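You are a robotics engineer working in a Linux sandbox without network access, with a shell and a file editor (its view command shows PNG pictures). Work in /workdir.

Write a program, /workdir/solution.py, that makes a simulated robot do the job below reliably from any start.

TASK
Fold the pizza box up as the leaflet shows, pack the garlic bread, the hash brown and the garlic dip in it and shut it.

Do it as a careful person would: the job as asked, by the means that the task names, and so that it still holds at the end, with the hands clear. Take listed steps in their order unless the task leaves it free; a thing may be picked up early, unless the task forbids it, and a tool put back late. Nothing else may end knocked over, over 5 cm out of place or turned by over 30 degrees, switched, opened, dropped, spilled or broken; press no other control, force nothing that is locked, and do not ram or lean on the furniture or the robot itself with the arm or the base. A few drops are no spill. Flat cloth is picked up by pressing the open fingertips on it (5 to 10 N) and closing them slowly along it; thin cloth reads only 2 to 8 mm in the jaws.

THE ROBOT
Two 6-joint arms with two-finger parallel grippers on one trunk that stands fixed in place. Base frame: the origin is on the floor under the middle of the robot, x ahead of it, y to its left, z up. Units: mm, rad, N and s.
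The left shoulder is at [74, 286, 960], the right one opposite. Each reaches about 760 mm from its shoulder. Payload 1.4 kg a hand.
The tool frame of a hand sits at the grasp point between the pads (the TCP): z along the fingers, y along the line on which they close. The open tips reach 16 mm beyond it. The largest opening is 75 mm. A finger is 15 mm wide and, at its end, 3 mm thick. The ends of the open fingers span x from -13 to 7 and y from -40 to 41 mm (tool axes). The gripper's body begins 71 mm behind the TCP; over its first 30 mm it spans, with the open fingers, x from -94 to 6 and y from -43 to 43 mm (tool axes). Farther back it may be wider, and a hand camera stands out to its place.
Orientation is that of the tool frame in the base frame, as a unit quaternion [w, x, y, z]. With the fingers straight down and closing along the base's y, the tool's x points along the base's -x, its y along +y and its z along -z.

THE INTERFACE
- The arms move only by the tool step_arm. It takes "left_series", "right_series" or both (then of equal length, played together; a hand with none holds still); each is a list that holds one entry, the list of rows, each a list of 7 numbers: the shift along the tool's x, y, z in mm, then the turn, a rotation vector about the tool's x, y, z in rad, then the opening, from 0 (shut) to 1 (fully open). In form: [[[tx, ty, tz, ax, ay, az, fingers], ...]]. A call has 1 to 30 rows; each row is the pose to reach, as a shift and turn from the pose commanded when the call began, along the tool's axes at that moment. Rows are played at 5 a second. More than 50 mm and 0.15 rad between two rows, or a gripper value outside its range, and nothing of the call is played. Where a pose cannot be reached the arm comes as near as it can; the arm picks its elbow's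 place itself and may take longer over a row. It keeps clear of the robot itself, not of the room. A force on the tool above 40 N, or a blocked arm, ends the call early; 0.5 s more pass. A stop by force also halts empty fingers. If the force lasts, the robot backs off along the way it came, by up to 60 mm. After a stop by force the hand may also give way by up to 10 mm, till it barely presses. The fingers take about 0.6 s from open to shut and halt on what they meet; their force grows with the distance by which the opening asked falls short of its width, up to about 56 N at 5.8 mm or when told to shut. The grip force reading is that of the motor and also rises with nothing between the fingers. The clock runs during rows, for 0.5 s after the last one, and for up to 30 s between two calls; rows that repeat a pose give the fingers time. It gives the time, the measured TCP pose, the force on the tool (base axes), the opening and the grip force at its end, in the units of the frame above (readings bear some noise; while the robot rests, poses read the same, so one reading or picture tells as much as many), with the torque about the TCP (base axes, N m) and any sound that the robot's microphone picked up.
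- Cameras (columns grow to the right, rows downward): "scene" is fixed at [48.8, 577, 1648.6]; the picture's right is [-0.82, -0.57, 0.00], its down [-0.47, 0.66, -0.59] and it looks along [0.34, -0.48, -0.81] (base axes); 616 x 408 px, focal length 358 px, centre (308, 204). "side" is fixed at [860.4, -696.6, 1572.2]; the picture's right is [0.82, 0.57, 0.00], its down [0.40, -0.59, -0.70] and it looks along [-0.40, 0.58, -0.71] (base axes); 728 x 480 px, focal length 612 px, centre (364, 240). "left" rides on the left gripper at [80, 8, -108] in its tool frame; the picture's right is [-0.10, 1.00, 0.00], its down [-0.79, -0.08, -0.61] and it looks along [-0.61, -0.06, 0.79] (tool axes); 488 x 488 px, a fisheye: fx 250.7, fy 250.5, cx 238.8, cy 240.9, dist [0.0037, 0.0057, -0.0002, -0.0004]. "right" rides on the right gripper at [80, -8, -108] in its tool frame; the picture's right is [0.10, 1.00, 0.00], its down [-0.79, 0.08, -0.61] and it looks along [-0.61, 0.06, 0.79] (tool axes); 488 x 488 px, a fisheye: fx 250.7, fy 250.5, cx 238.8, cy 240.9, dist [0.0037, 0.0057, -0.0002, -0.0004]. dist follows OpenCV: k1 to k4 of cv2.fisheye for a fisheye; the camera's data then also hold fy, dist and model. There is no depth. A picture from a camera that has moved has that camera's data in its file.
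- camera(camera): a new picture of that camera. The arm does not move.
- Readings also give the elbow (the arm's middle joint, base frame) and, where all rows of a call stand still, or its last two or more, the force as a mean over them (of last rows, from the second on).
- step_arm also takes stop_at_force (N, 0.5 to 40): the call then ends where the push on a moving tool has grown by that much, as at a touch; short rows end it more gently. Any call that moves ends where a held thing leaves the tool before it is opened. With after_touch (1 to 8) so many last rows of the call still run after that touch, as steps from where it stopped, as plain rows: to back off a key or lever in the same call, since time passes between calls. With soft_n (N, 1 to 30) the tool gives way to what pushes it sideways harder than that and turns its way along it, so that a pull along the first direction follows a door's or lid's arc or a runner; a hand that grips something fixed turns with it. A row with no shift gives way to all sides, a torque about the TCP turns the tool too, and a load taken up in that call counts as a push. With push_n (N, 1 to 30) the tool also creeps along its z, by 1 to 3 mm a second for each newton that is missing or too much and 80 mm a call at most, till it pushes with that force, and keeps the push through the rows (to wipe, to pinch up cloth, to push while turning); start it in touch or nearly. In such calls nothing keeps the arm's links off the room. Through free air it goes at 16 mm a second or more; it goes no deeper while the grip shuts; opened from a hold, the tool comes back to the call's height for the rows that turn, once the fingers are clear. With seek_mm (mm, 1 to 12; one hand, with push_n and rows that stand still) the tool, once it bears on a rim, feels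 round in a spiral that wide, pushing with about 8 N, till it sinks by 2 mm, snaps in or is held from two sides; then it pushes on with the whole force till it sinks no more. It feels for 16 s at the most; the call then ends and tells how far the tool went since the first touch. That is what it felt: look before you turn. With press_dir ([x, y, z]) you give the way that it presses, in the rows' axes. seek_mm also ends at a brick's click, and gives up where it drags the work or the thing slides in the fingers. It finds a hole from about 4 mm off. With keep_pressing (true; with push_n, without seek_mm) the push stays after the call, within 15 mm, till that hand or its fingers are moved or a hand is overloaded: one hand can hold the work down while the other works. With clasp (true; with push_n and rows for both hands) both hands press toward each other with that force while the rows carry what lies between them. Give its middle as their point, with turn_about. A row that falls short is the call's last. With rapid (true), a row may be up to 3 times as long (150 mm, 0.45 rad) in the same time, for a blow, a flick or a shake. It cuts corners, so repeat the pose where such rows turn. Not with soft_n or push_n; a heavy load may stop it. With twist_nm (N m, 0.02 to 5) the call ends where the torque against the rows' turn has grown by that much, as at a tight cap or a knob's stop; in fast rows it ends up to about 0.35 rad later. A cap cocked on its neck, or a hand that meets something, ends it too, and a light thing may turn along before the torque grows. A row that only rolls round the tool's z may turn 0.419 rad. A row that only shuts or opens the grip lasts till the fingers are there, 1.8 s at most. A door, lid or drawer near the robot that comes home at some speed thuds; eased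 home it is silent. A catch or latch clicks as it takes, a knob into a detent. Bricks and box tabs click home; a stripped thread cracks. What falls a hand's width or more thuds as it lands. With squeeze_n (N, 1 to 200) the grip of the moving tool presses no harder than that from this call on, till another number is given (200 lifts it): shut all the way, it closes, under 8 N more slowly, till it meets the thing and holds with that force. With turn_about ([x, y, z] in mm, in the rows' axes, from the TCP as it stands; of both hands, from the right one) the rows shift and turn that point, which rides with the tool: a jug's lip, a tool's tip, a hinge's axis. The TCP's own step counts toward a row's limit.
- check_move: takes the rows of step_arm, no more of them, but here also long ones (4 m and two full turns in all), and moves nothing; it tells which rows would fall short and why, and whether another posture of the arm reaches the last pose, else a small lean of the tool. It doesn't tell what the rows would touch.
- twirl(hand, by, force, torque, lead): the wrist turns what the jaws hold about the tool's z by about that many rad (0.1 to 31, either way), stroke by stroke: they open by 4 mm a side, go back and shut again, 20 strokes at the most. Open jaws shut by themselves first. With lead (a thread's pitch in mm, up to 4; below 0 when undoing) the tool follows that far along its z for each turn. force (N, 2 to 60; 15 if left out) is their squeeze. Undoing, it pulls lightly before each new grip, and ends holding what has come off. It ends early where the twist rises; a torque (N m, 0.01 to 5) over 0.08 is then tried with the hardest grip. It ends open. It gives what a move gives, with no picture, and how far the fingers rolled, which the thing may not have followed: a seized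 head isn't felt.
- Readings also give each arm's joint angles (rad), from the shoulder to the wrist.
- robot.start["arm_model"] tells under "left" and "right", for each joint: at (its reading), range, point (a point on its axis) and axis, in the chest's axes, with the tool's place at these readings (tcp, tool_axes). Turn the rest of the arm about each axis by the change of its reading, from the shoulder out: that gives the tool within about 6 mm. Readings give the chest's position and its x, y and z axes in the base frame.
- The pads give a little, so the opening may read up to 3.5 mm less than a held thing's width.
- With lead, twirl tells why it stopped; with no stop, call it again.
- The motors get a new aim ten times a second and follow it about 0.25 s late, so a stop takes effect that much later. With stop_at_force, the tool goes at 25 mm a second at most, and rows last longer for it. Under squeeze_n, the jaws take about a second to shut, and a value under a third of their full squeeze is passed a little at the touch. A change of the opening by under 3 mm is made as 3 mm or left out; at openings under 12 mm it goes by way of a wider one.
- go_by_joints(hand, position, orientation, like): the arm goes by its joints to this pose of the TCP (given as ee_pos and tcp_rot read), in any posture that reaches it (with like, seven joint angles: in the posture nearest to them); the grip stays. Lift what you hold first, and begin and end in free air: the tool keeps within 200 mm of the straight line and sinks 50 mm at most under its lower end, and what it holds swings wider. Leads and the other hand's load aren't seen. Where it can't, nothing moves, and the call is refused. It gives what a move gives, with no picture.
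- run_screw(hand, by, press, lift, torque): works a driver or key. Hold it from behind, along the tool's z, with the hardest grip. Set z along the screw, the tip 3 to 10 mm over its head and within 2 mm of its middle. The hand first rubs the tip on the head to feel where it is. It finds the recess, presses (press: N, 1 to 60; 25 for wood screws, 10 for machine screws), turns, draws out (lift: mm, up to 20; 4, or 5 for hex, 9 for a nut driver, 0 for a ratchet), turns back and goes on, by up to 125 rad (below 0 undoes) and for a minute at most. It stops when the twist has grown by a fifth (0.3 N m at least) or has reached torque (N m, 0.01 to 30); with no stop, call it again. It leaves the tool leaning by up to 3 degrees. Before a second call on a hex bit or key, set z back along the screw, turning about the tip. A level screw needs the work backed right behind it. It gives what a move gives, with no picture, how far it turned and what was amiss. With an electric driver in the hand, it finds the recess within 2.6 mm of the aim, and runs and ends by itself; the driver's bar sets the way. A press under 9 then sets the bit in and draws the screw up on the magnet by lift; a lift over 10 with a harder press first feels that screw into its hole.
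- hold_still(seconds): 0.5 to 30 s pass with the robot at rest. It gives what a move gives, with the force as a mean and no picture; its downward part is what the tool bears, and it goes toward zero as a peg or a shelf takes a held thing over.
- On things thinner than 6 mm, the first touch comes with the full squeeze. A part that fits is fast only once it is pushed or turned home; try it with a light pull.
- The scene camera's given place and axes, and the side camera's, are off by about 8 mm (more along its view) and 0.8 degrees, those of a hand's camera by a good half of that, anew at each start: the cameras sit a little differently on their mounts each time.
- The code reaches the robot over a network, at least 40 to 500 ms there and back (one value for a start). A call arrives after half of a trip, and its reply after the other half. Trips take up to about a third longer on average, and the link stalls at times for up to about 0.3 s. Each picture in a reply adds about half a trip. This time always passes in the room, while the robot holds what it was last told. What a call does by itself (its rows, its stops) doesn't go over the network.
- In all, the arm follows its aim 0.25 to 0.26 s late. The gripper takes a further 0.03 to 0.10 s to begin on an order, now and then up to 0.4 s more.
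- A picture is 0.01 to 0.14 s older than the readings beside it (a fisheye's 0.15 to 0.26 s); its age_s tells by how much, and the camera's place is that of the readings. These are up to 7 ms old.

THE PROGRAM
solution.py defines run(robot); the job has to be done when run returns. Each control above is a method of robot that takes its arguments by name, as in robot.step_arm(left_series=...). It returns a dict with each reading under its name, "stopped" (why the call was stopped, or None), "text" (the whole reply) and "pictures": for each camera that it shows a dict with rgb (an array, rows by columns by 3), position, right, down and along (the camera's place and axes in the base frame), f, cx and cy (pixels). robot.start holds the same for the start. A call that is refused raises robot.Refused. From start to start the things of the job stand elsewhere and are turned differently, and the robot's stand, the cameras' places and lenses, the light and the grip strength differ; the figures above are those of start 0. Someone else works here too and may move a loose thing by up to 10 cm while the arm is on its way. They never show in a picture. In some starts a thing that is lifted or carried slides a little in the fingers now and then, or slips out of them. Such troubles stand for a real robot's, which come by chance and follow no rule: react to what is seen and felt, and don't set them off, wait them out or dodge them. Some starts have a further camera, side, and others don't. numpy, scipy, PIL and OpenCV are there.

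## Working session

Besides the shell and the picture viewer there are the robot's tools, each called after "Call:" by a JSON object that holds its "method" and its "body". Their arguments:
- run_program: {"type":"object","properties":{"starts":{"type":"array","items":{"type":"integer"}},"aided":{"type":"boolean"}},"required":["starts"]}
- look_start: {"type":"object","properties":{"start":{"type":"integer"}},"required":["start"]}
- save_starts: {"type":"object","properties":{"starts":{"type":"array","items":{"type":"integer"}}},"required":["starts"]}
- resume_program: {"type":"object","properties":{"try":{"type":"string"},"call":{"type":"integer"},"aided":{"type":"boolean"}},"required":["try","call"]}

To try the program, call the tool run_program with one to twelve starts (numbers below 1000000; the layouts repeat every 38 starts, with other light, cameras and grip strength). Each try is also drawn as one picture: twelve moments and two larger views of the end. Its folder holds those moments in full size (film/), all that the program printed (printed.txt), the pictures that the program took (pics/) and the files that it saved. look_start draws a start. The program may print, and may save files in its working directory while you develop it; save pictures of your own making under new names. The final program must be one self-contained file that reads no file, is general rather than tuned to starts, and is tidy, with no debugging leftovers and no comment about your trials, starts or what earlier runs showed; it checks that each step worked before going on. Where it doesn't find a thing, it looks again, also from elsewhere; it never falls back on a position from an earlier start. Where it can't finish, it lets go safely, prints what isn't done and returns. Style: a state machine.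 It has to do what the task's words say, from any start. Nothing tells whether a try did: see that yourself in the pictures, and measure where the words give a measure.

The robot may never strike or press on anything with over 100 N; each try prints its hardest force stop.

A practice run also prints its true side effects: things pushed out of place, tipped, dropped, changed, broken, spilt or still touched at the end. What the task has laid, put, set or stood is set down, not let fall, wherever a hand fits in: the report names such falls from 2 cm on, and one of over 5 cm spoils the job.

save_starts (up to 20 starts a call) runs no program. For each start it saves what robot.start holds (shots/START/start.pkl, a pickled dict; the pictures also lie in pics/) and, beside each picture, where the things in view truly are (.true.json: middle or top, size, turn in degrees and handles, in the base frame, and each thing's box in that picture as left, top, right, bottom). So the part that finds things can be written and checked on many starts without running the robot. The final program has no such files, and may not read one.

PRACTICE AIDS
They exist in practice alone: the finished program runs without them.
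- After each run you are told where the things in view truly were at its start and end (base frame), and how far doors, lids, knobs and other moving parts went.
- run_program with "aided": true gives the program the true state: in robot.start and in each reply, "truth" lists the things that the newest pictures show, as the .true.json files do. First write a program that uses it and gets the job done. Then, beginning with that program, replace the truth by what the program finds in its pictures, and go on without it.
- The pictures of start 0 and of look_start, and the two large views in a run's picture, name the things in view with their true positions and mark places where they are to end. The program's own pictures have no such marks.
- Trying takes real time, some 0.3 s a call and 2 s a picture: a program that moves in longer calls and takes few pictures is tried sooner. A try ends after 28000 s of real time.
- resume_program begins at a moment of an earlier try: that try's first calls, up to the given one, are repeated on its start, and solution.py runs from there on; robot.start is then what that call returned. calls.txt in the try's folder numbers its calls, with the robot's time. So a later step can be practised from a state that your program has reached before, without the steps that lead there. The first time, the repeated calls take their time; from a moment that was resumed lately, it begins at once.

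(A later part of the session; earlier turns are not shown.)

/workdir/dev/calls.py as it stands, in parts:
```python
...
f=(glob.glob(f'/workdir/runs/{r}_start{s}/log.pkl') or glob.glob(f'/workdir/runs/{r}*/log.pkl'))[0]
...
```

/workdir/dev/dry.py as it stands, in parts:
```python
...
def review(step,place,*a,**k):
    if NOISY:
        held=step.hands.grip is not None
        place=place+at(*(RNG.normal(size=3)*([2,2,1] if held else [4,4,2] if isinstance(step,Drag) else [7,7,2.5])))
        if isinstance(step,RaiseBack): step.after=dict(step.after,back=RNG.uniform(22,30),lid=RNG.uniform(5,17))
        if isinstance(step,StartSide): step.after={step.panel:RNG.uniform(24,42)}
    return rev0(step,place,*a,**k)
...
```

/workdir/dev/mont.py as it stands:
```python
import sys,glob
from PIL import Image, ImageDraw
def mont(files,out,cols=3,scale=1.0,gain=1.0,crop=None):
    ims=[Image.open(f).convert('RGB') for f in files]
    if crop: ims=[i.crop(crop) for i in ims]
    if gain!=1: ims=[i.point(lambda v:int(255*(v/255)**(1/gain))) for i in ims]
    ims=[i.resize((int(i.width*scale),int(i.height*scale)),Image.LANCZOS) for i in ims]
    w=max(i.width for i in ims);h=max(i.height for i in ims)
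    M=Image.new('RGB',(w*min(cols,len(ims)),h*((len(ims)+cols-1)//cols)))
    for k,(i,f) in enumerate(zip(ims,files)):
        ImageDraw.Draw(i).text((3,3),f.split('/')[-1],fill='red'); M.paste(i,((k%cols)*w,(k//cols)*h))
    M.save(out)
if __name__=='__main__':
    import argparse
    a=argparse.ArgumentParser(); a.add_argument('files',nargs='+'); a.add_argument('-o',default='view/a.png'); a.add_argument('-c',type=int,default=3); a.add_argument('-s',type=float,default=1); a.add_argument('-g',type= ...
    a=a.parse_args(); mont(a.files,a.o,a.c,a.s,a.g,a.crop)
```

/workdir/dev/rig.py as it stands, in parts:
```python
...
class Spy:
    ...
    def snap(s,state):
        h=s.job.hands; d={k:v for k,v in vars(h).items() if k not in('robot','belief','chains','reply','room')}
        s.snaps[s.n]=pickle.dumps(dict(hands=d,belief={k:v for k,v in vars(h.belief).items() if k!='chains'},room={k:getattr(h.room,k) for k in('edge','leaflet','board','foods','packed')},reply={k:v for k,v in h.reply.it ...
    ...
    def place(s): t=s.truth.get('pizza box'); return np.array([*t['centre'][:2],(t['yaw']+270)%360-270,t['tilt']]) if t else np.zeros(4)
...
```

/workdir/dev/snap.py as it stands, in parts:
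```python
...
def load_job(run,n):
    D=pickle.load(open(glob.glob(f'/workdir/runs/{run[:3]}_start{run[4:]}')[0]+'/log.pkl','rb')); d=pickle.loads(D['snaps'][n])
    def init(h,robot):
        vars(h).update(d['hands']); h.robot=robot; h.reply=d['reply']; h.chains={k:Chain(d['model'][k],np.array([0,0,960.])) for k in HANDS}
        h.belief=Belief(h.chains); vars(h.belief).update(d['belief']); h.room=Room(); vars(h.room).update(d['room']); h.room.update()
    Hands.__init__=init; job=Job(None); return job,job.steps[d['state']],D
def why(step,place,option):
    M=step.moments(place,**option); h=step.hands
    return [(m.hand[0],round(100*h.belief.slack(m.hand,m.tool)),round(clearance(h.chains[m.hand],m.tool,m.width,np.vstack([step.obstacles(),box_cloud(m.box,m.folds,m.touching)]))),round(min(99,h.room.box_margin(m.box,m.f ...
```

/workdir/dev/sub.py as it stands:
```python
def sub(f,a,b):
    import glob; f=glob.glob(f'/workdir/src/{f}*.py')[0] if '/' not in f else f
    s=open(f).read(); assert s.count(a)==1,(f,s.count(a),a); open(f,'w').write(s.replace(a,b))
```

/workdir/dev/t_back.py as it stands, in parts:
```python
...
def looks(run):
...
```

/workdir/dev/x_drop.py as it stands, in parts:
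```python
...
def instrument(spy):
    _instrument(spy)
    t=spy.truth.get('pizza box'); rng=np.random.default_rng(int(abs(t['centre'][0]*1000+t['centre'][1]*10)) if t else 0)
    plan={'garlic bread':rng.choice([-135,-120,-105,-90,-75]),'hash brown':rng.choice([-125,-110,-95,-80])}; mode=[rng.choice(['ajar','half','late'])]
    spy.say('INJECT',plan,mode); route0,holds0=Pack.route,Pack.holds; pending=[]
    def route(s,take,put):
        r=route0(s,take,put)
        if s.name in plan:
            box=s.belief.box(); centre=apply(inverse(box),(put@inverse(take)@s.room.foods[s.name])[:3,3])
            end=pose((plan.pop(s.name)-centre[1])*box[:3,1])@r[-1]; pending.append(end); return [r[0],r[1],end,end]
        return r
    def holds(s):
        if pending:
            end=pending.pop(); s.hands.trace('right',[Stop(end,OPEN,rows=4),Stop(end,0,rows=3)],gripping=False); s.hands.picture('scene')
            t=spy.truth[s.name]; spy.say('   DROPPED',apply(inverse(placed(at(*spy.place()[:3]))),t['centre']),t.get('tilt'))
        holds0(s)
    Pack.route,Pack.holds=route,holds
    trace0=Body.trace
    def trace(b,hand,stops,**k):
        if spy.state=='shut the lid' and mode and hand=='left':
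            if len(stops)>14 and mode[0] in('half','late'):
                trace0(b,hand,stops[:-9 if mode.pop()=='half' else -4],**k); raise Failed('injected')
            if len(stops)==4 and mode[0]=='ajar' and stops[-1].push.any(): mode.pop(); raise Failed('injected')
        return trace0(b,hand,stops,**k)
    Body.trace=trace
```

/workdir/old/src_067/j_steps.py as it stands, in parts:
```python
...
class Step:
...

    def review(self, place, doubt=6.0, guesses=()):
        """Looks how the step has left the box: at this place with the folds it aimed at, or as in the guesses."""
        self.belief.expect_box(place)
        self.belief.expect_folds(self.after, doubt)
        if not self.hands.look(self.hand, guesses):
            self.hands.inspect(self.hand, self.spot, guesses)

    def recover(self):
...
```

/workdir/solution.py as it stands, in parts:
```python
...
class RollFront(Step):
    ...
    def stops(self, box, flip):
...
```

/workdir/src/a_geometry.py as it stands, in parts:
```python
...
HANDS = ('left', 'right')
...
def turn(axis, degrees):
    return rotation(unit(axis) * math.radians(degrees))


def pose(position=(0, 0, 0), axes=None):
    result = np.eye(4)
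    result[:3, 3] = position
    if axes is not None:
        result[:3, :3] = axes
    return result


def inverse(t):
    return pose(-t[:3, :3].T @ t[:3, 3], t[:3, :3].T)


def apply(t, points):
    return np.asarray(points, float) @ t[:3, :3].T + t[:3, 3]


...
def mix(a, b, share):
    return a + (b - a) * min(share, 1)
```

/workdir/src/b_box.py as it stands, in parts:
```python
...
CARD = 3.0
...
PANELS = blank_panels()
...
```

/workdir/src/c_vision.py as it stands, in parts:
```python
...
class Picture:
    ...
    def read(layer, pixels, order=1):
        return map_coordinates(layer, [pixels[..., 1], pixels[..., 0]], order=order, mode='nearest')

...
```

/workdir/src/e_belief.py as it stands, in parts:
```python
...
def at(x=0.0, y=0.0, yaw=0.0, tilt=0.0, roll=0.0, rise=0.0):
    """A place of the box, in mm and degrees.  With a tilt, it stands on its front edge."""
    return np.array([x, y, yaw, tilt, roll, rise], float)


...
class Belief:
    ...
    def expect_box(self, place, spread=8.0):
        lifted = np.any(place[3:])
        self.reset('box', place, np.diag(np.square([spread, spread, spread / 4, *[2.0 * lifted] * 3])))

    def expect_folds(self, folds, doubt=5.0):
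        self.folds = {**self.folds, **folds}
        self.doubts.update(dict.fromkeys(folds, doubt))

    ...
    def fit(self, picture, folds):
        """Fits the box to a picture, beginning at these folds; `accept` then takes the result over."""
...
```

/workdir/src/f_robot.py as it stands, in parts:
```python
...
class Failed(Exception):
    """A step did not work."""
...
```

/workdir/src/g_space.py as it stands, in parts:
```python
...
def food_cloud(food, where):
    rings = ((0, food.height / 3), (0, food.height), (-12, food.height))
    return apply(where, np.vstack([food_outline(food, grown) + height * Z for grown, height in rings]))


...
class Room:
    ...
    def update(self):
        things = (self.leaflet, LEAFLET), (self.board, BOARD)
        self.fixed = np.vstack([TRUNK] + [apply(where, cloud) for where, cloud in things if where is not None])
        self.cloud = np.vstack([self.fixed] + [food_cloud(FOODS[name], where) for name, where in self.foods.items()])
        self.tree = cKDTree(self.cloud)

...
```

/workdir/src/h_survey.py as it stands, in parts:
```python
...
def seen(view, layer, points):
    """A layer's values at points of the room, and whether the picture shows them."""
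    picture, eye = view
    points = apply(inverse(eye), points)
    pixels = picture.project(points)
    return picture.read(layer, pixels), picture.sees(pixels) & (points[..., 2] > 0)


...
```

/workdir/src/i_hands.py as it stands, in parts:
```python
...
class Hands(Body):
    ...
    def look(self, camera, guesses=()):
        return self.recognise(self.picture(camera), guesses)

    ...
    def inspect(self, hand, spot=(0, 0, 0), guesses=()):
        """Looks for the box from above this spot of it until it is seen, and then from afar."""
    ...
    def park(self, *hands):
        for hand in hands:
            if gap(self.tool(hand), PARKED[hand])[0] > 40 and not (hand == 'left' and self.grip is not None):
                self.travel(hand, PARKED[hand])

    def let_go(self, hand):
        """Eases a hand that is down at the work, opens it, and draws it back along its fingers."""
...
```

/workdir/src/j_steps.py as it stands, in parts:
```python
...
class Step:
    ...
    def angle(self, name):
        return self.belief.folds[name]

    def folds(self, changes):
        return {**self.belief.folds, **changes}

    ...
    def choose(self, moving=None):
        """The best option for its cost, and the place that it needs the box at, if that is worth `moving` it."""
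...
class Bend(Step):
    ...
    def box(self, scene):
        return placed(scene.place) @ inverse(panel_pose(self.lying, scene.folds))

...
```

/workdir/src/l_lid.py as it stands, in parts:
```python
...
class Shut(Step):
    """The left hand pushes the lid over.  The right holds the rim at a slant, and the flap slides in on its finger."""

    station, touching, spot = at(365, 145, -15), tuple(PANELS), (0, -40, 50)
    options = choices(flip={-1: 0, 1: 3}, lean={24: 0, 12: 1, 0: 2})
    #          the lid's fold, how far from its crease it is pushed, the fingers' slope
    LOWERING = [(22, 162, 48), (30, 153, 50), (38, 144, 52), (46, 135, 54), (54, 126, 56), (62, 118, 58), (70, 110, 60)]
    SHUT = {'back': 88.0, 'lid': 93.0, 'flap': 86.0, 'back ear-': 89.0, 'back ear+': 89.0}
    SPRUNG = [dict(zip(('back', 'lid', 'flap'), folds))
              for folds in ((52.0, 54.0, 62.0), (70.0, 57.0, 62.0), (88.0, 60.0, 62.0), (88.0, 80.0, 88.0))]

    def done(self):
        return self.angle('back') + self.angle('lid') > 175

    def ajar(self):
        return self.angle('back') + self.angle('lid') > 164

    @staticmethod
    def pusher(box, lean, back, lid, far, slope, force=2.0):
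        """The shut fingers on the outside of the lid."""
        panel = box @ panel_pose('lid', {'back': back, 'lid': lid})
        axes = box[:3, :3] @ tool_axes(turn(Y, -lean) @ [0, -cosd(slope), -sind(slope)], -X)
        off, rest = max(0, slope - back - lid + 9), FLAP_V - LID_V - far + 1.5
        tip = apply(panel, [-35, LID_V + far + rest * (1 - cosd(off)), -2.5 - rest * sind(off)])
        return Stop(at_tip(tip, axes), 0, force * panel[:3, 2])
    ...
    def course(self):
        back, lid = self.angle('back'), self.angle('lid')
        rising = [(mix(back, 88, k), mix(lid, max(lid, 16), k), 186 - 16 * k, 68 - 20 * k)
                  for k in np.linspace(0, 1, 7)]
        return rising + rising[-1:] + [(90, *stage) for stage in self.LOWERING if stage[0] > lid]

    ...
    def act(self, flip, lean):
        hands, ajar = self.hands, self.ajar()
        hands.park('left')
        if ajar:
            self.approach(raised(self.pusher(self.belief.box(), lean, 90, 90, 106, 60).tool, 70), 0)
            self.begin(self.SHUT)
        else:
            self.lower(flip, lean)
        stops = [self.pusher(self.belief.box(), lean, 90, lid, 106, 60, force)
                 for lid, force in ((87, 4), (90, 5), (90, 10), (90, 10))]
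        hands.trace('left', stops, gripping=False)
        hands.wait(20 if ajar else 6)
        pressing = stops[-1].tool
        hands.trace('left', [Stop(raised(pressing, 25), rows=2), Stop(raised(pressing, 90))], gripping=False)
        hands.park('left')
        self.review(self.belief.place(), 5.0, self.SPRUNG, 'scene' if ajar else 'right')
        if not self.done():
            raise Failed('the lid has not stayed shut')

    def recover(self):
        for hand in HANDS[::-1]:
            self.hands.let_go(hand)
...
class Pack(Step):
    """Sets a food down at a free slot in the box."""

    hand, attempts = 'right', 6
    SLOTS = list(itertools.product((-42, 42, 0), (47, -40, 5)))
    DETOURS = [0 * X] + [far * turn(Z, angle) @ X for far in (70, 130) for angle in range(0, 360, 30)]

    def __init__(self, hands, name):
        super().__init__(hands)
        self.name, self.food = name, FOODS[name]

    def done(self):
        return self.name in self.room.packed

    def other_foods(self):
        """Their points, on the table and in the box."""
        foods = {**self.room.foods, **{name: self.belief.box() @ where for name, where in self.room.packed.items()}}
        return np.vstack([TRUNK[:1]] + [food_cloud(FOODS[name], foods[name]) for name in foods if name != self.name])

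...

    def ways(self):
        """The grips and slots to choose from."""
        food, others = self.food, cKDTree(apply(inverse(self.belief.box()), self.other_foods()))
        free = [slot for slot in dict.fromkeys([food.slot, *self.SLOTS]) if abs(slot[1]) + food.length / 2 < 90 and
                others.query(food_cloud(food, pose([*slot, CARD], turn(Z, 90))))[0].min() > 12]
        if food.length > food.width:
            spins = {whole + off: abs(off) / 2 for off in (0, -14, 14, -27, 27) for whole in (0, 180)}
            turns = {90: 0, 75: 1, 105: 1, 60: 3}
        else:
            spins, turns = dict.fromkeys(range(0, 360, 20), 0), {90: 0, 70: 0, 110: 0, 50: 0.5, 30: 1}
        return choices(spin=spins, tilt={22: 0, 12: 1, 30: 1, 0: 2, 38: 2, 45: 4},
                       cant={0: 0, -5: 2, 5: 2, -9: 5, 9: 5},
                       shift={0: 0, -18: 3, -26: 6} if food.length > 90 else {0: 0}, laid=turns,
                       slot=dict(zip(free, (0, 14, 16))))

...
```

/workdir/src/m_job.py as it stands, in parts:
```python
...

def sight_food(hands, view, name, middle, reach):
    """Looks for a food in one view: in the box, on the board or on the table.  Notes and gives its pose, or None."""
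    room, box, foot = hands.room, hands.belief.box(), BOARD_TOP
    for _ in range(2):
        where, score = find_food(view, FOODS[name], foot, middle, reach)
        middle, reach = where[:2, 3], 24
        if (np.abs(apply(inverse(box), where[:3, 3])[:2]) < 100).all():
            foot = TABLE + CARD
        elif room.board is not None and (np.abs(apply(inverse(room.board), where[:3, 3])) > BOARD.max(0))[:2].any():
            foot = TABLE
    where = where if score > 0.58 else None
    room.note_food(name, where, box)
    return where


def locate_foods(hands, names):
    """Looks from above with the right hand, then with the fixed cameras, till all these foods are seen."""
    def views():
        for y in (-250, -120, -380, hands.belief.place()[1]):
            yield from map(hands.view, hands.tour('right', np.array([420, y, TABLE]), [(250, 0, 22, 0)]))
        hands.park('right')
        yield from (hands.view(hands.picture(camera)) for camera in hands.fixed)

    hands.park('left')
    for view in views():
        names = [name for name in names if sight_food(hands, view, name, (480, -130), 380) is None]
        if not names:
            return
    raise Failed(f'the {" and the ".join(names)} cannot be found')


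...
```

```bash
cd /workdir && python3 dev/mont.py runs/081_start3052/pics/414_scene.png runs/081_start3052/pics/432_right.png runs/079_start2014/pics/381_right.png runs/079_start2014/pics/385_scene.png runs/081_start3050/pics/384_scene.png runs/081_start3050/pics/378_left.png -o view/m.png -c 3
```

```text
(no output)
```

View /workdir/view/m.png

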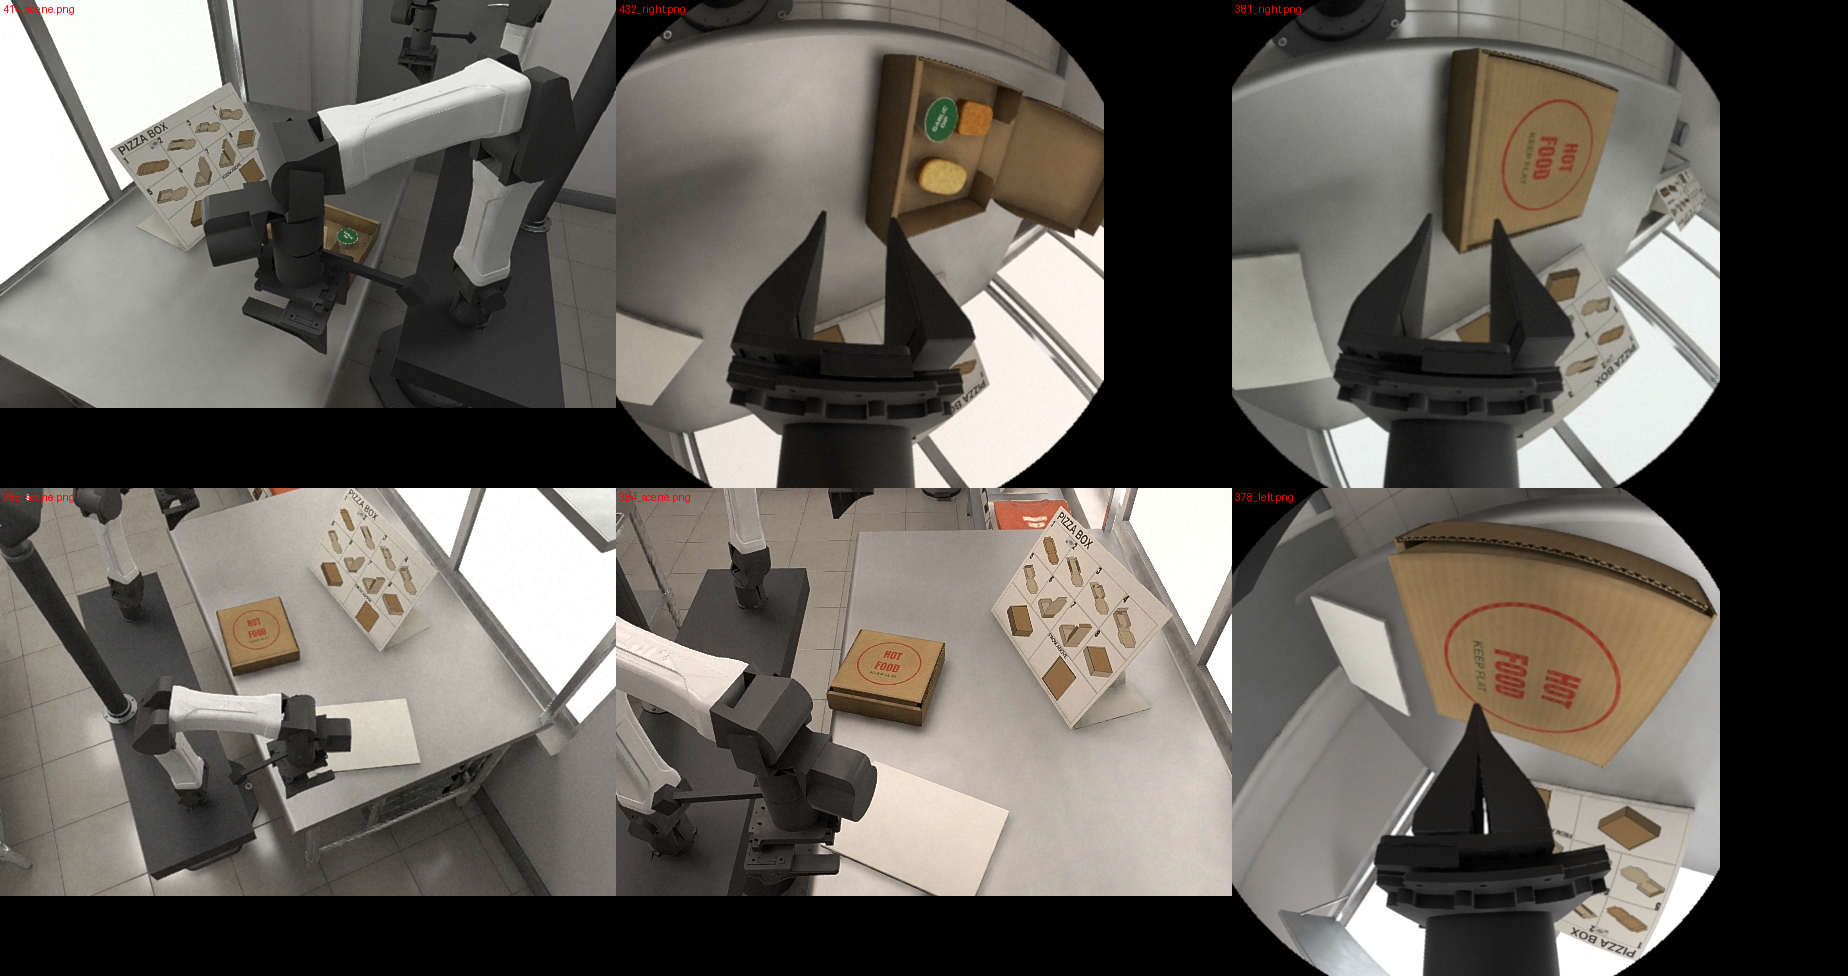

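```bash
cd /workdir && grep -n "review(" src/*.py | cut -c1-170; python3 dev/calls.py 081_3047 345 367 back,lid,flap,w-,w+ 2>&1 | grep -v "hold_still\|camera" | cut -c1-170; cat > dev/t_shut.py <<'P'
exec(open('/workdir/dev/t_back.py').read().split("if __name__")[0])
G=[dict(zip(('back','lid','flap'),f)) for f in ((30.,0.,77.),(38.,24.,74.),(50.,46.,74.),(70.,57.,70.),(88.,60.,70.),(88.,84.,88.))]
for run in sys.argv[1:]:
    for st,L,make in looks(run):
        if st=='shut the lid' and L['guesses']:
            h,p=make(); b=h.belief; fits=[b.fit(p,{**b.folds,**g}) for g in [{}]+G]; f=max(fits,key=lambda f:f.score)
            print(run[-4:],L['n'],L['camera'],'true %.0f %.0f ='%(L['true']['back'],L['true']['lid']),'%.1f'%(L['true']['back']+L['true']['lid']),'was %.1f'%(L['after']['back']+L['after']['lid']),'now %.0f %.0f = %.1f sh %.2f'%(f.folds['back'],f.folds['lid'],f.folds['back']+f.folds['lid'],f.share),[round(f.score) for f in fits],flush=True)
P
dev/mk; (python3 dev/t_shut.py 081_start3052 081_start3071 081_start3047 081_start3050 081_start3069 081_start3057 081_start3058 > /tmp/a.txt 2>&1 &  python3 dev/t_shut.py $(cd runs; ls -d 079_*) > /tmp/b.txt 2>&1; wait); cat /tmp/a.txt /tmp/b.txt
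```

```text
src/j_steps.py:111:    def review(self, place, doubt=6.0, guesses=(), camera=None):
src/j_steps.py:171:        self.review(self.goal)
src/j_steps.py:198:        self.review(self.goal)
src/j_steps.py:302:        self.review(self.belief.place() * at(1, 1, 1))
src/j_steps.py:394:        self.review(keys[-1].place)
src/k_tray.py:52:        self.review(self.belief.place(), 4.0, [self.before, {self.ear: 48.0}])
src/k_tray.py:346:        self.review(self.belief.place(), 1.5, [{'front': 51.0, 'top': 53.0, 'inner': 60.0}])
src/k_tray.py:378:        self.review(self.belief.place(), 1.5)
src/l_lid.py:26:    def review(self, place):
src/l_lid.py:28:        super().review(place)
src/l_lid.py:168:        self.review(self.belief.place(), 5.0, self.SPRUNG, 'scene' if ajar else 'right')
src/l_lid.py:176:        self.review(self.belief.place(), 6.0, self.SPRUNG if self.after else (), 'scene')
345 t856 step_arm  left 10 [358. 172. 883.] w0.0 [0.6 0.6 0.9] back=86 lid=83 flap=87 w-=92 w+=91 box 389 148 741 -19.0 0 
348 t860 step_arm  left 5 [354. 164. 821.] w0.0 [-1.1  8.6 30.4] back=91 lid=78 flap=93 w-=92 w+=91 box 392 139 741 -19.0 0 
350 t882 step_arm  left 4 [356. 170. 903.] w0.0 [ 0.5 -0.1 -1.2] back=79 lid=60 flap=78 w-=92 w+=91 box 392 137 741 -20.0 0 
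351 t884 step_arm  left 10 [248. 488. 998.] w74.3 [-1.   0.5 -1. ] back=50 lid=46 flap=77 w-=92 w+=91 box 392 136 741 -19.0 0 
355 t898 step_arm  right 13 [345.  17. 853.] w35.9 [-0.1 -0.1  0.1] back=50 lid=46 flap=77 w-=92 w+=91 box 392 136 741 -19.0 0 
358 t903 step_arm  right 7 [352.  43. 801.] w14.2 [ 1.  -0.3  1.6] back=50 lid=46 flap=77 w-=92 w+=91 box 392 138 741 -19.0 0 
359 t904 step_arm  right 3 [352.  42. 799.] w14.2 [-0.9 -0.9  6.2] back=50 lid=46 flap=77 w-=92 w+=91 box 392 138 741 -19.0 0 
360 t907 step_arm  left 9 [404. 291. 981.] w0.0 [0.8 0.1 0. ] back=50 lid=46 flap=77 w-=92 w+=91 box 392 138 741 -19.0 0 
361 t909 step_arm  left 20 [354. 159. 958.] w0.0 [-0.6 -0.6  0.1] back=50 lid=58 flap=77 w-=90 w+=91 box 392 136 748 -20.0 4 STOP
362 t912 step_arm  right 10 [341.  12. 850.] w44.3 [ 0.   0.3 -0.3] back=50 lid=58 flap=77 w-=90 w+=91 box 390 133 741 -19.0 0 
363 t914 step_arm  left 10 [352. 208. 994.] w30.0 [1.3 0.4 0. ] back=50 lid=53 flap=77 w-=90 w+=91 box 390 132 741 -18.0 0 
364 t917 step_arm  left 9 [ 250.  487. 1004.] w75.0 [-2.3 -0.3 -1.3] back=50 lid=47 flap=77 w-=90 w+=91 box 390 132 741 -18.0 0 
365 t920 step_arm  right 13 [ 262. -404. 1000.] w75.0 [ 0.2 -0.6 -0.2] back=51 lid=47 flap=77 w-=90 w+=91 box 390 132 741 -18.0 0 
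3052 365 scene true 44 31 = 75.8 was 181.0 now 90 87 = 176.7 sh 0.75 [12, -1, 12, 10, 5, 5, 17]
3052 368 left true 82 48 = 130.4 was 130.5 now 78 52 = 130.5 sh 0.76 [-2, -35, -39, -23, 41, 42, 22]
3052 383 right true 40 21 = 61.2 was 178.7 now 34 16 = 49.9 sh 0.56 [25, 31, 39, 26, 0, 7, 16]
3071 373 scene true 44 30 = 74.4 was 181.0 now 45 30 = 74.6 sh 0.83 [0, -19, 29, 26, -7, -7, 0]
3071 376 left true 44 47 = 91.3 was 129.8 now 75 54 = 129.8 sh 0.70 [-9, -26, -29, -23, 43, 37, -1]
3071 391 right true 34 19 = 53.2 was 177.9 now 32 14 = 46.0 sh 0.63 [41, 69, 76, 39, 41, 24, 56]
3047 344 scene true 86 83 = 169.2 was 169.0 now 88 81 = 169.1 sh 0.79 [97, 23, 21, 25, 48, 79, 97]
3047 353 scene true 50 46 = 96.9 was 96.9 now 50 47 = 96.7 sh 0.61 [54, 21, 37, 103, 81, 35, 56]
3047 354 scene true 50 46 = 96.9 was 96.9 now 50 46 = 96.8 sh 0.63 [42, 34, 96, 114, 86, 39, 54]
3047 367 scene true 51 47 = 97.6 was 97.5 now 52 45 = 97.4 sh 0.66 [68, 56, 69, 119, 114, 44, 63]
3047 380 scene true 32 41 = 73.4 was 77.4 now 44 30 = 73.9 sh 0.70 [35, 48, 114, 106, 42, 49, 56]
3050 328 scene true 87 86 = 173.2 was 173.0 now 88 85 = 173.1 sh 0.77 [93, 3, 12, 1, 33, 75, 100]
3050 337 scene true 89 88 = 176.8 was 176.3 now 90 86 = 176.6 sh 0.79 [96, 11, 18, 13, 29, 53, 85]
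3069 384 scene true 87 86 = 173.2 was 172.9 now 89 84 = 173.1 sh 0.80 [92, 1, -2, 3, 13, 74, 90]
3069 393 scene true 88 94 = 181.9 was 179.0 now 92 87 = 179.0 sh 0.71 [85, 18, 16, 18, 24, 80, 91]
3057 385 scene true 87 90 = 176.8 was 176.6 now 87 90 = 176.6 sh 0.64 [32, -10, 4, 11, 8, 7, 30]
3058 374 scene true 87 91 = 178.6 was 177.6 now 89 88 = 177.7 sh 0.72 [93, 20, 12, 21, 46, 62, 95]
1067 361 right true 88 93 = 181.9 was 178.0 now 89 92 = 181.7 sh 0.68 [62, 8, 22, 16, 10, 40, 57]
2014 331 right true 88 94 = 181.8 was 183.0 now 89 93 = 181.9 sh 0.78 [83, 10, 15, 19, 10, 44, 70]
2015 353 right true 88 94 = 181.9 was 183.0 now 89 94 = 183.3 sh 0.73 [70, 3, 10, 11, 7, 48, 61]
2016 330 right true 88 94 = 181.9 was 182.6 now 89 94 = 182.5 sh 0.75 [73, 9, 17, 18, 10, 31, 64]
2018 358 right true 88 94 = 181.9 was 183.2 now 90 94 = 183.4 sh 0.72 [67, -6, 0, 5, 6, 35, 64]
2020 337 right true 88 94 = 181.9 was 178.5 now 91 88 = 178.4 sh 0.64 [65, 1, 12, 13, 5, 52, 65]
2029 350 right true 88 94 = 181.9 was 183.2 now 89 93 = 181.8 sh 0.74 [75, 1, 8, 15, 7, 41, 71]
2030 325 right true 88 94 = 181.9 was 179.4 now 89 90 = 179.0 sh 0.71 [75, 8, 20, 20, 10, 42, 66]
2036 323 right true 88 94 = 181.9 was 182.2 now 88 94 = 182.1 sh 0.70 [69, 1, 6, 7, 7, 30, 65]
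2037 346 right true 88 94 = 181.8 was 178.5 now 89 90 = 179.0 sh 0.74 [79, 12, 24, 23, 12, 54, 74]
2040 354 right true 87 94 = 181.0 was 181.8 now 89 93 = 182.2 sh 0.76 [75, 11, 20, 21, 11, 40, 73]
2046 344 right true 88 94 = 181.9 was 179.0 now 89 93 = 181.8 sh 0.71 [68, -2, 1, 6, 1, 49, 55]
```

```bash
cd /workdir && cp -r src old/src_081 && python3 - <<'P'
exec(open('dev/sub.py').read())
sub('j_', '''    def review(self, place, doubt=6.0, guesses=(), camera=None):
        """Looks how the step has left the box: at this place with the folds it aimed at, or as in the guesses."""
        self.belief.expect_box(place)
        self.belief.expect_folds(self.after, doubt)
        if not self.hands.look(camera or self.hand, guesses):
            self.hands.inspect(self.hand, self.spot, guesses)
''','''    def review(self, place, doubt=6.0, guesses=()):
        """Looks how the step has left the box: at this place with the folds it aimed at, or as in the guesses."""
        self.belief.expect_box(place)
        self.belief.expect_folds(self.after, doubt)
        if not self.hands.look(self.hand, guesses):
            self.hands.inspect(self.hand, self.spot, guesses)
''')
sub('l_', '''    station, touching, spot = at(365, 145, -15), tuple(PANELS), (0, -40, 50)
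''','''    station, touching, spot = at(365, 145, -15), tuple(PANELS), (0, -190, 0)
''')
sub('l_', '''    SPRUNG = [dict(zip(('back', 'lid', 'flap'), folds))
              for folds in ((52.0, 54.0, 62.0), (70.0, 57.0, 62.0), (88.0, 60.0, 62.0), (88.0, 80.0, 88.0))]

    def done(self):
        return self.angle('back') + self.angle('lid') > 175

    def ajar(self):
        return self.angle('back') + self.angle('lid') > 164
''','''    SPRUNG = [{'back': back, 'lid': lid, 'flap': 76.0 if lid < 80 else 88.0}
              for back, lid in ((30.0, 0.0), (38.0, 24.0), (50.0, 46.0), (70.0, 57.0), (88.0, 60.0), (88.0, 84.0))]

    def done(self):
        return self.angle('back') + self.angle('lid') > 177

    def ajar(self):
        return self.angle('back') + self.angle('lid') > 164
''')
sub('l_', '''        back, lid = self.angle('back'), self.angle('lid')
        rising = [(mix(back, 88, k), mix(lid, max(lid, 16), k), 186 - 16 * k, 68 - 20 * k)
                  for k in np.linspace(0, 1, 7)]
''','''        """A lid that is already bent is first pushed near its crease, or its wings would catch on the ears."""
        back, lid = self.angle('back'), self.angle('lid')
        pushes = np.array([(186, 68), (170, 48)] if back + lid < 72 else [(30, min(48, back + lid - 40)), (30, 48)])
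        rising = [(mix(back, 88, k), mix(lid, max(lid, 16), k), *mix(*pushes, k)) for k in np.linspace(0, 1, 7)]
''')
sub('l_', '''        hands.park('left')
        self.review(self.belief.place(), 5.0, self.SPRUNG, 'scene' if ajar else 'right')
        if not self.done():
            raise Failed('the lid has not stayed shut')

    def recover(self):
        for hand in HANDS[::-1]:
            self.hands.let_go(hand)
        self.hands.park(*HANDS)
        self.review(self.belief.place(), 6.0, self.SPRUNG if self.after else (), 'scene')
''','''        hands.park('left')
        self.check(in_front=not ajar)
        if not self.done():
            raise Failed('the lid has not stayed shut')

    def check(self, in_front):
        """The right hand looks at the lid from the front, where that cannot meet it."""
        self.belief.expect_box(self.belief.place())
        self.belief.expect_folds(self.after, 5.0)
        guesses = self.SPRUNG if self.after else ()
        if not (in_front and self.hands.look('right', guesses)):
            self.hands.inspect('right', self.spot, guesses)

    def recover(self):
        for hand in HANDS[::-1]:
            self.hands.let_go(hand)
        self.hands.park('left')
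        self.check(in_front=False)
''')
sub('l_', '''    SLOTS = list(itertools.product((-42, 42, 0), (47, -40, 5)))
''','''    SLOTS = list(itertools.product(range(-63, 64, 9), repeat=2))
''')
sub('l_', '''    def ways(self):
        """The grips and slots to choose from."""
        food, others = self.food, cKDTree(apply(inverse(self.belief.box()), self.other_foods()))
        free = [slot for slot in dict.fromkeys([food.slot, *self.SLOTS]) if abs(slot[1]) + food.length / 2 < 90 and
                others.query(food_cloud(food, pose([*slot, CARD], turn(Z, 90))))[0].min() > 12]
        if food.length''','''    def slots(self):
        """The food's own slot if that is free, and two others that have room, rather near a side."""
        others = cKDTree(apply(inverse(self.belief.box()), self.other_foods()))

        def space(slot):
            cloud = food_cloud(self.food, pose([*slot, CARD], turn(Z, 90)))
            return min(22, others.query(cloud)[0].min(), 100 - np.abs(cloud[:, :2]).max())

        spare = sorted(self.SLOTS, key=lambda slot: (-space(slot), -abs(slot[0])))[:2]
        return dict(zip([slot for slot in (self.food.slot, *spare) if space(slot) > 9], (0, 14, 16)))

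    def ways(self):
        """The grips and slots to choose from."""
        food = self.food
        if food.length''')
sub('l_', '''laid=turns,
                       slot=dict(zip(free, (0, 14, 16))))''','''laid=turns, slot=self.slots())''')
sub('m_', '''def sight_food(hands, view, name, middle, reach):''','''def sight_food(hands, view, name, middle, reach, least=0.58):''')
sub('m_', '''score > 0.58 else''','''score > least else''')
sub('m_', '''    """Looks from above with the right hand, then with the fixed cameras, till all these foods are seen."""
''','''    """Looks from above with the right hand, then with the fixed cameras, till all these foods are seen.

    A food that leans on something shows less of itself, so a second round asks for less.
    """
''')
sub('m_', '''    for view in views():
        names = [name for name in names if sight_food(hands, view, name, (480, -130), 380) is None]
        if not names:
            return
''','''    for least in (0.58, 0.4):
        for view in views():
            names = [name for name in names if sight_food(hands, view, name, (480, -130), 380, least) is None]
            if not names:
                return
''')
P
grep -n "^def mix" -A3 src/a_geometry.py; grep -n "> 164" src/*.py; awk 'length>120{print FILENAME":"FNR}' src/*.py; sed -n 1,60p dev/dry.py | grep -n "def \|class " | head -20
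```

```text
112:def mix(a, b, share):
113-    return a + (b - a) * min(share, 1)
src/l_lid.py:76:        return self.angle('flap') > 68 or self.angle('back') + self.angle('lid') > 164
src/l_lid.py:103:        return self.angle('back') + self.angle('lid') > 164
6:class Fake:
7:    class Refused(Exception): pass
8:    def __init__(s,n):
10:    def step_arm(s,**kw):
20:    def hold_still(s,seconds): s.r['t']+=seconds; return dict(s.r)
21:def survey(step):
26:def spy_(step,near): step.room.note_food(step.name,near,step.belief.box())
28:def why(step,place,option):
31:def choose(step,moving=None):
45:def advance(job,state): STATE[0]=state; return adv0(job,state)
47:def review(step,place,*a,**k):
```

```bash
cd /workdir && dev/mk && cat dev/snap.py | head -20 && grep -h "== pack the garlic dip #1" runs/081_start3061/log.txt runs/081_start3068/log.txt runs/081_start3045/log.txt
```

```text
exec(open('/workdir/dev/lib.py').read())
def load_job(run,n):
    D=pickle.load(open(glob.glob(f'/workdir/runs/{run[:3]}_start{run[4:]}')[0]+'/log.pkl','rb')); d=pickle.loads(D['snaps'][n])
    def init(h,robot):
        vars(h).update(d['hands']); h.robot=robot; h.reply=d['reply']; h.chains={k:Chain(d['model'][k],np.array([0,0,960.])) for k in HANDS}
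        h.belief=Belief(h.chains); vars(h.belief).update(d['belief']); h.room=Room(); vars(h.room).update(d['room']); h.room.update()
    Hands.__init__=init; job=Job(None); return job,job.steps[d['state']],D
def why(step,place,option):
    M=step.moments(place,**option); h=step.hands
    return [(m.hand[0],round(100*h.belief.slack(m.hand,m.tool)),round(clearance(h.chains[m.hand],m.tool,m.width,np.vstack([step.obstacles(),box_cloud(m.box,m.folds,m.touching)]))),round(min(99,h.room.box_margin(m.box,m.folds,m.held))),*([round(m.bears[0]-h.room.edge-6)] if m.bears is not None else [])) for m in M]
== pack the garlic dip #1 @334 t=907
== pack the garlic dip #1 @343 t=889
== pack the garlic dip #1 @415 t=1015
```

```bash
cd /workdir && cat > /tmp/t.py <<'P'
exec(open('/workdir/dev/snap.py').read())
import time
for run,n in (('081_3061',334),('081_3068',343),('081_3045',415)):
    job,step,D=load_job(run,n); t=time.time(); step.options=step.ways()
    print(run,{k:v[:2,3].round() for k,v in job.hands.room.packed.items()},step.slots(),step.choose(),'%.0fs'%(time.time()-t))
for run,n,f in (('081_3047',354,None),('081_3047',354,(44,31)),('081_3047',354,(35,25)),('081_3052',368,(44,31)),('081_3071',376,(52,54)),('081_3071',376,(80,50))):
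    job,step,D=load_job(run,n); t=time.time()
    if f: job.hands.belief.folds.update(back=f[0],lid=f[1])
    c=step.choose(4); print(run,f,c,'%.0fs'%(time.time()-t)); print('   ',why(step,step.belief.place(),dict(flip=-1,lean=24))[:6])
P
python3 /tmp/t.py
```

```text
081_3061 {'garlic bread': array([43.,  5.]), 'hash brown': array([-41., -23.])} {(-9, 54): 0, (-18, 54): 14} ({'spin': 0, 'tilt': 22, 'cant': -5, 'shift': 0, 'laid': 110, 'slot': (-9, 54)}, None) 1s
081_3068 {'garlic bread': array([42.,  4.]), 'hash brown': array([-39., -12.])} {(-63, 63): 0, (-54, 63): 14} ({'spin': 0, 'tilt': 30, 'cant': 5, 'shift': 0, 'laid': 110, 'slot': (-63, 63)}, None) 4s
081_3045 {'garlic bread': array([41.,  5.]), 'hash brown': array([-31., -62.])} {(-45, 18): 0, (-45, 27): 14} ({'spin': 0, 'tilt': 45, 'cant': 9, 'shift': 0, 'laid': 30, 'slot': (-45, 18)}, None) 4s
081_3047 None ({'flip': -1, 'lean': 24}, None) 0s
    [('l', 42, 40, 99), ('l', 41, 40, 99), ('l', 40, 40, 99), ('l', 40, 40, 99), ('l', 54, 40, 99), ('l', 61, 40, 99)]
081_3047 (44, 31) ({'flip': -1, 'lean': 24}, None) 0s
    [('l', 24, 40, 99), ('l', 34, 40, 99), ('l', 36, 40, 99), ('l', 40, 40, 99), ('l', 46, 40, 99), ('l', 54, 40, 99)]
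081_3047 (35, 25) ({'flip': -1, 'lean': 24}, None) 0s
    [('l', 34, 40, 99), ('l', 29, 40, 99), ('l', 34, 40, 99), ('l', 39, 40, 99), ('l', 43, 40, 99), ('l', 50, 40, 99)]
081_3052 (44, 31) ({'flip': -1, 'lean': 24}, None) 0s
    [('l', 28, 40, 99), ('l', 31, 40, 97), ('l', 34, 40, 95), ('l', 40, 40, 93), ('l', 50, 40, 93), ('l', 51, 40, 92)]
081_3071 (52, 54) ({'flip': -1, 'lean': 24}, None) 0s
    [('l', 39, 40, 74), ('l', 39, 40, 71), ('l', 39, 40, 68), ('l', 39, 40, 66), ('l', 53, 40, 65), ('l', 44, 33, 64)]
081_3071 (80, 50) ({'flip': -1, 'lean': 24}, None) 0s
    [('l', 39, 40, 68), ('l', 39, 40, 67), ('l', 39, 40, 67), ('l', 39, 40, 66), ('l', 57, 40, 66), ('l', 50, 40, 64)]
```

```bash
cd /workdir && python3 - <<'P'
s=open('dev/x_drop.py').read()
s=s.replace("""plan={'garlic bread':rng.choice([-135,-120,-105,-90,-75]),'hash brown':rng.choice([-125,-110,-95,-80])}; mode=[rng.choice(['ajar','half','late'])]""","""plan=[{},{'hash brown':-20},{'hash brown':0},{'garlic bread':-30}][rng.integers(4)]; mode=[int(rng.choice([10,9,8,7,6,5]))]""")
s=s.replace("""            if len(stops)>14 and mode[0] in('half','late'):
                trace0(b,hand,stops[:-9 if mode.pop()=='half' else -4],**k); raise Failed('injected')
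            if len(stops)==4 and mode[0]=='ajar' and stops[-1].push.any(): mode.pop(); raise Failed('injected')
""","""            if len(stops)>14:
                trace0(b,hand,stops[:-mode.pop()],**k); raise Failed('injected')
""")
open('dev/x_drop.py','w').write(s)
P
dev/mk -x dev/x_drop.py && python3 -c "import ast;ast.parse(open('solution.py').read())"
```

```text
(no output)
```

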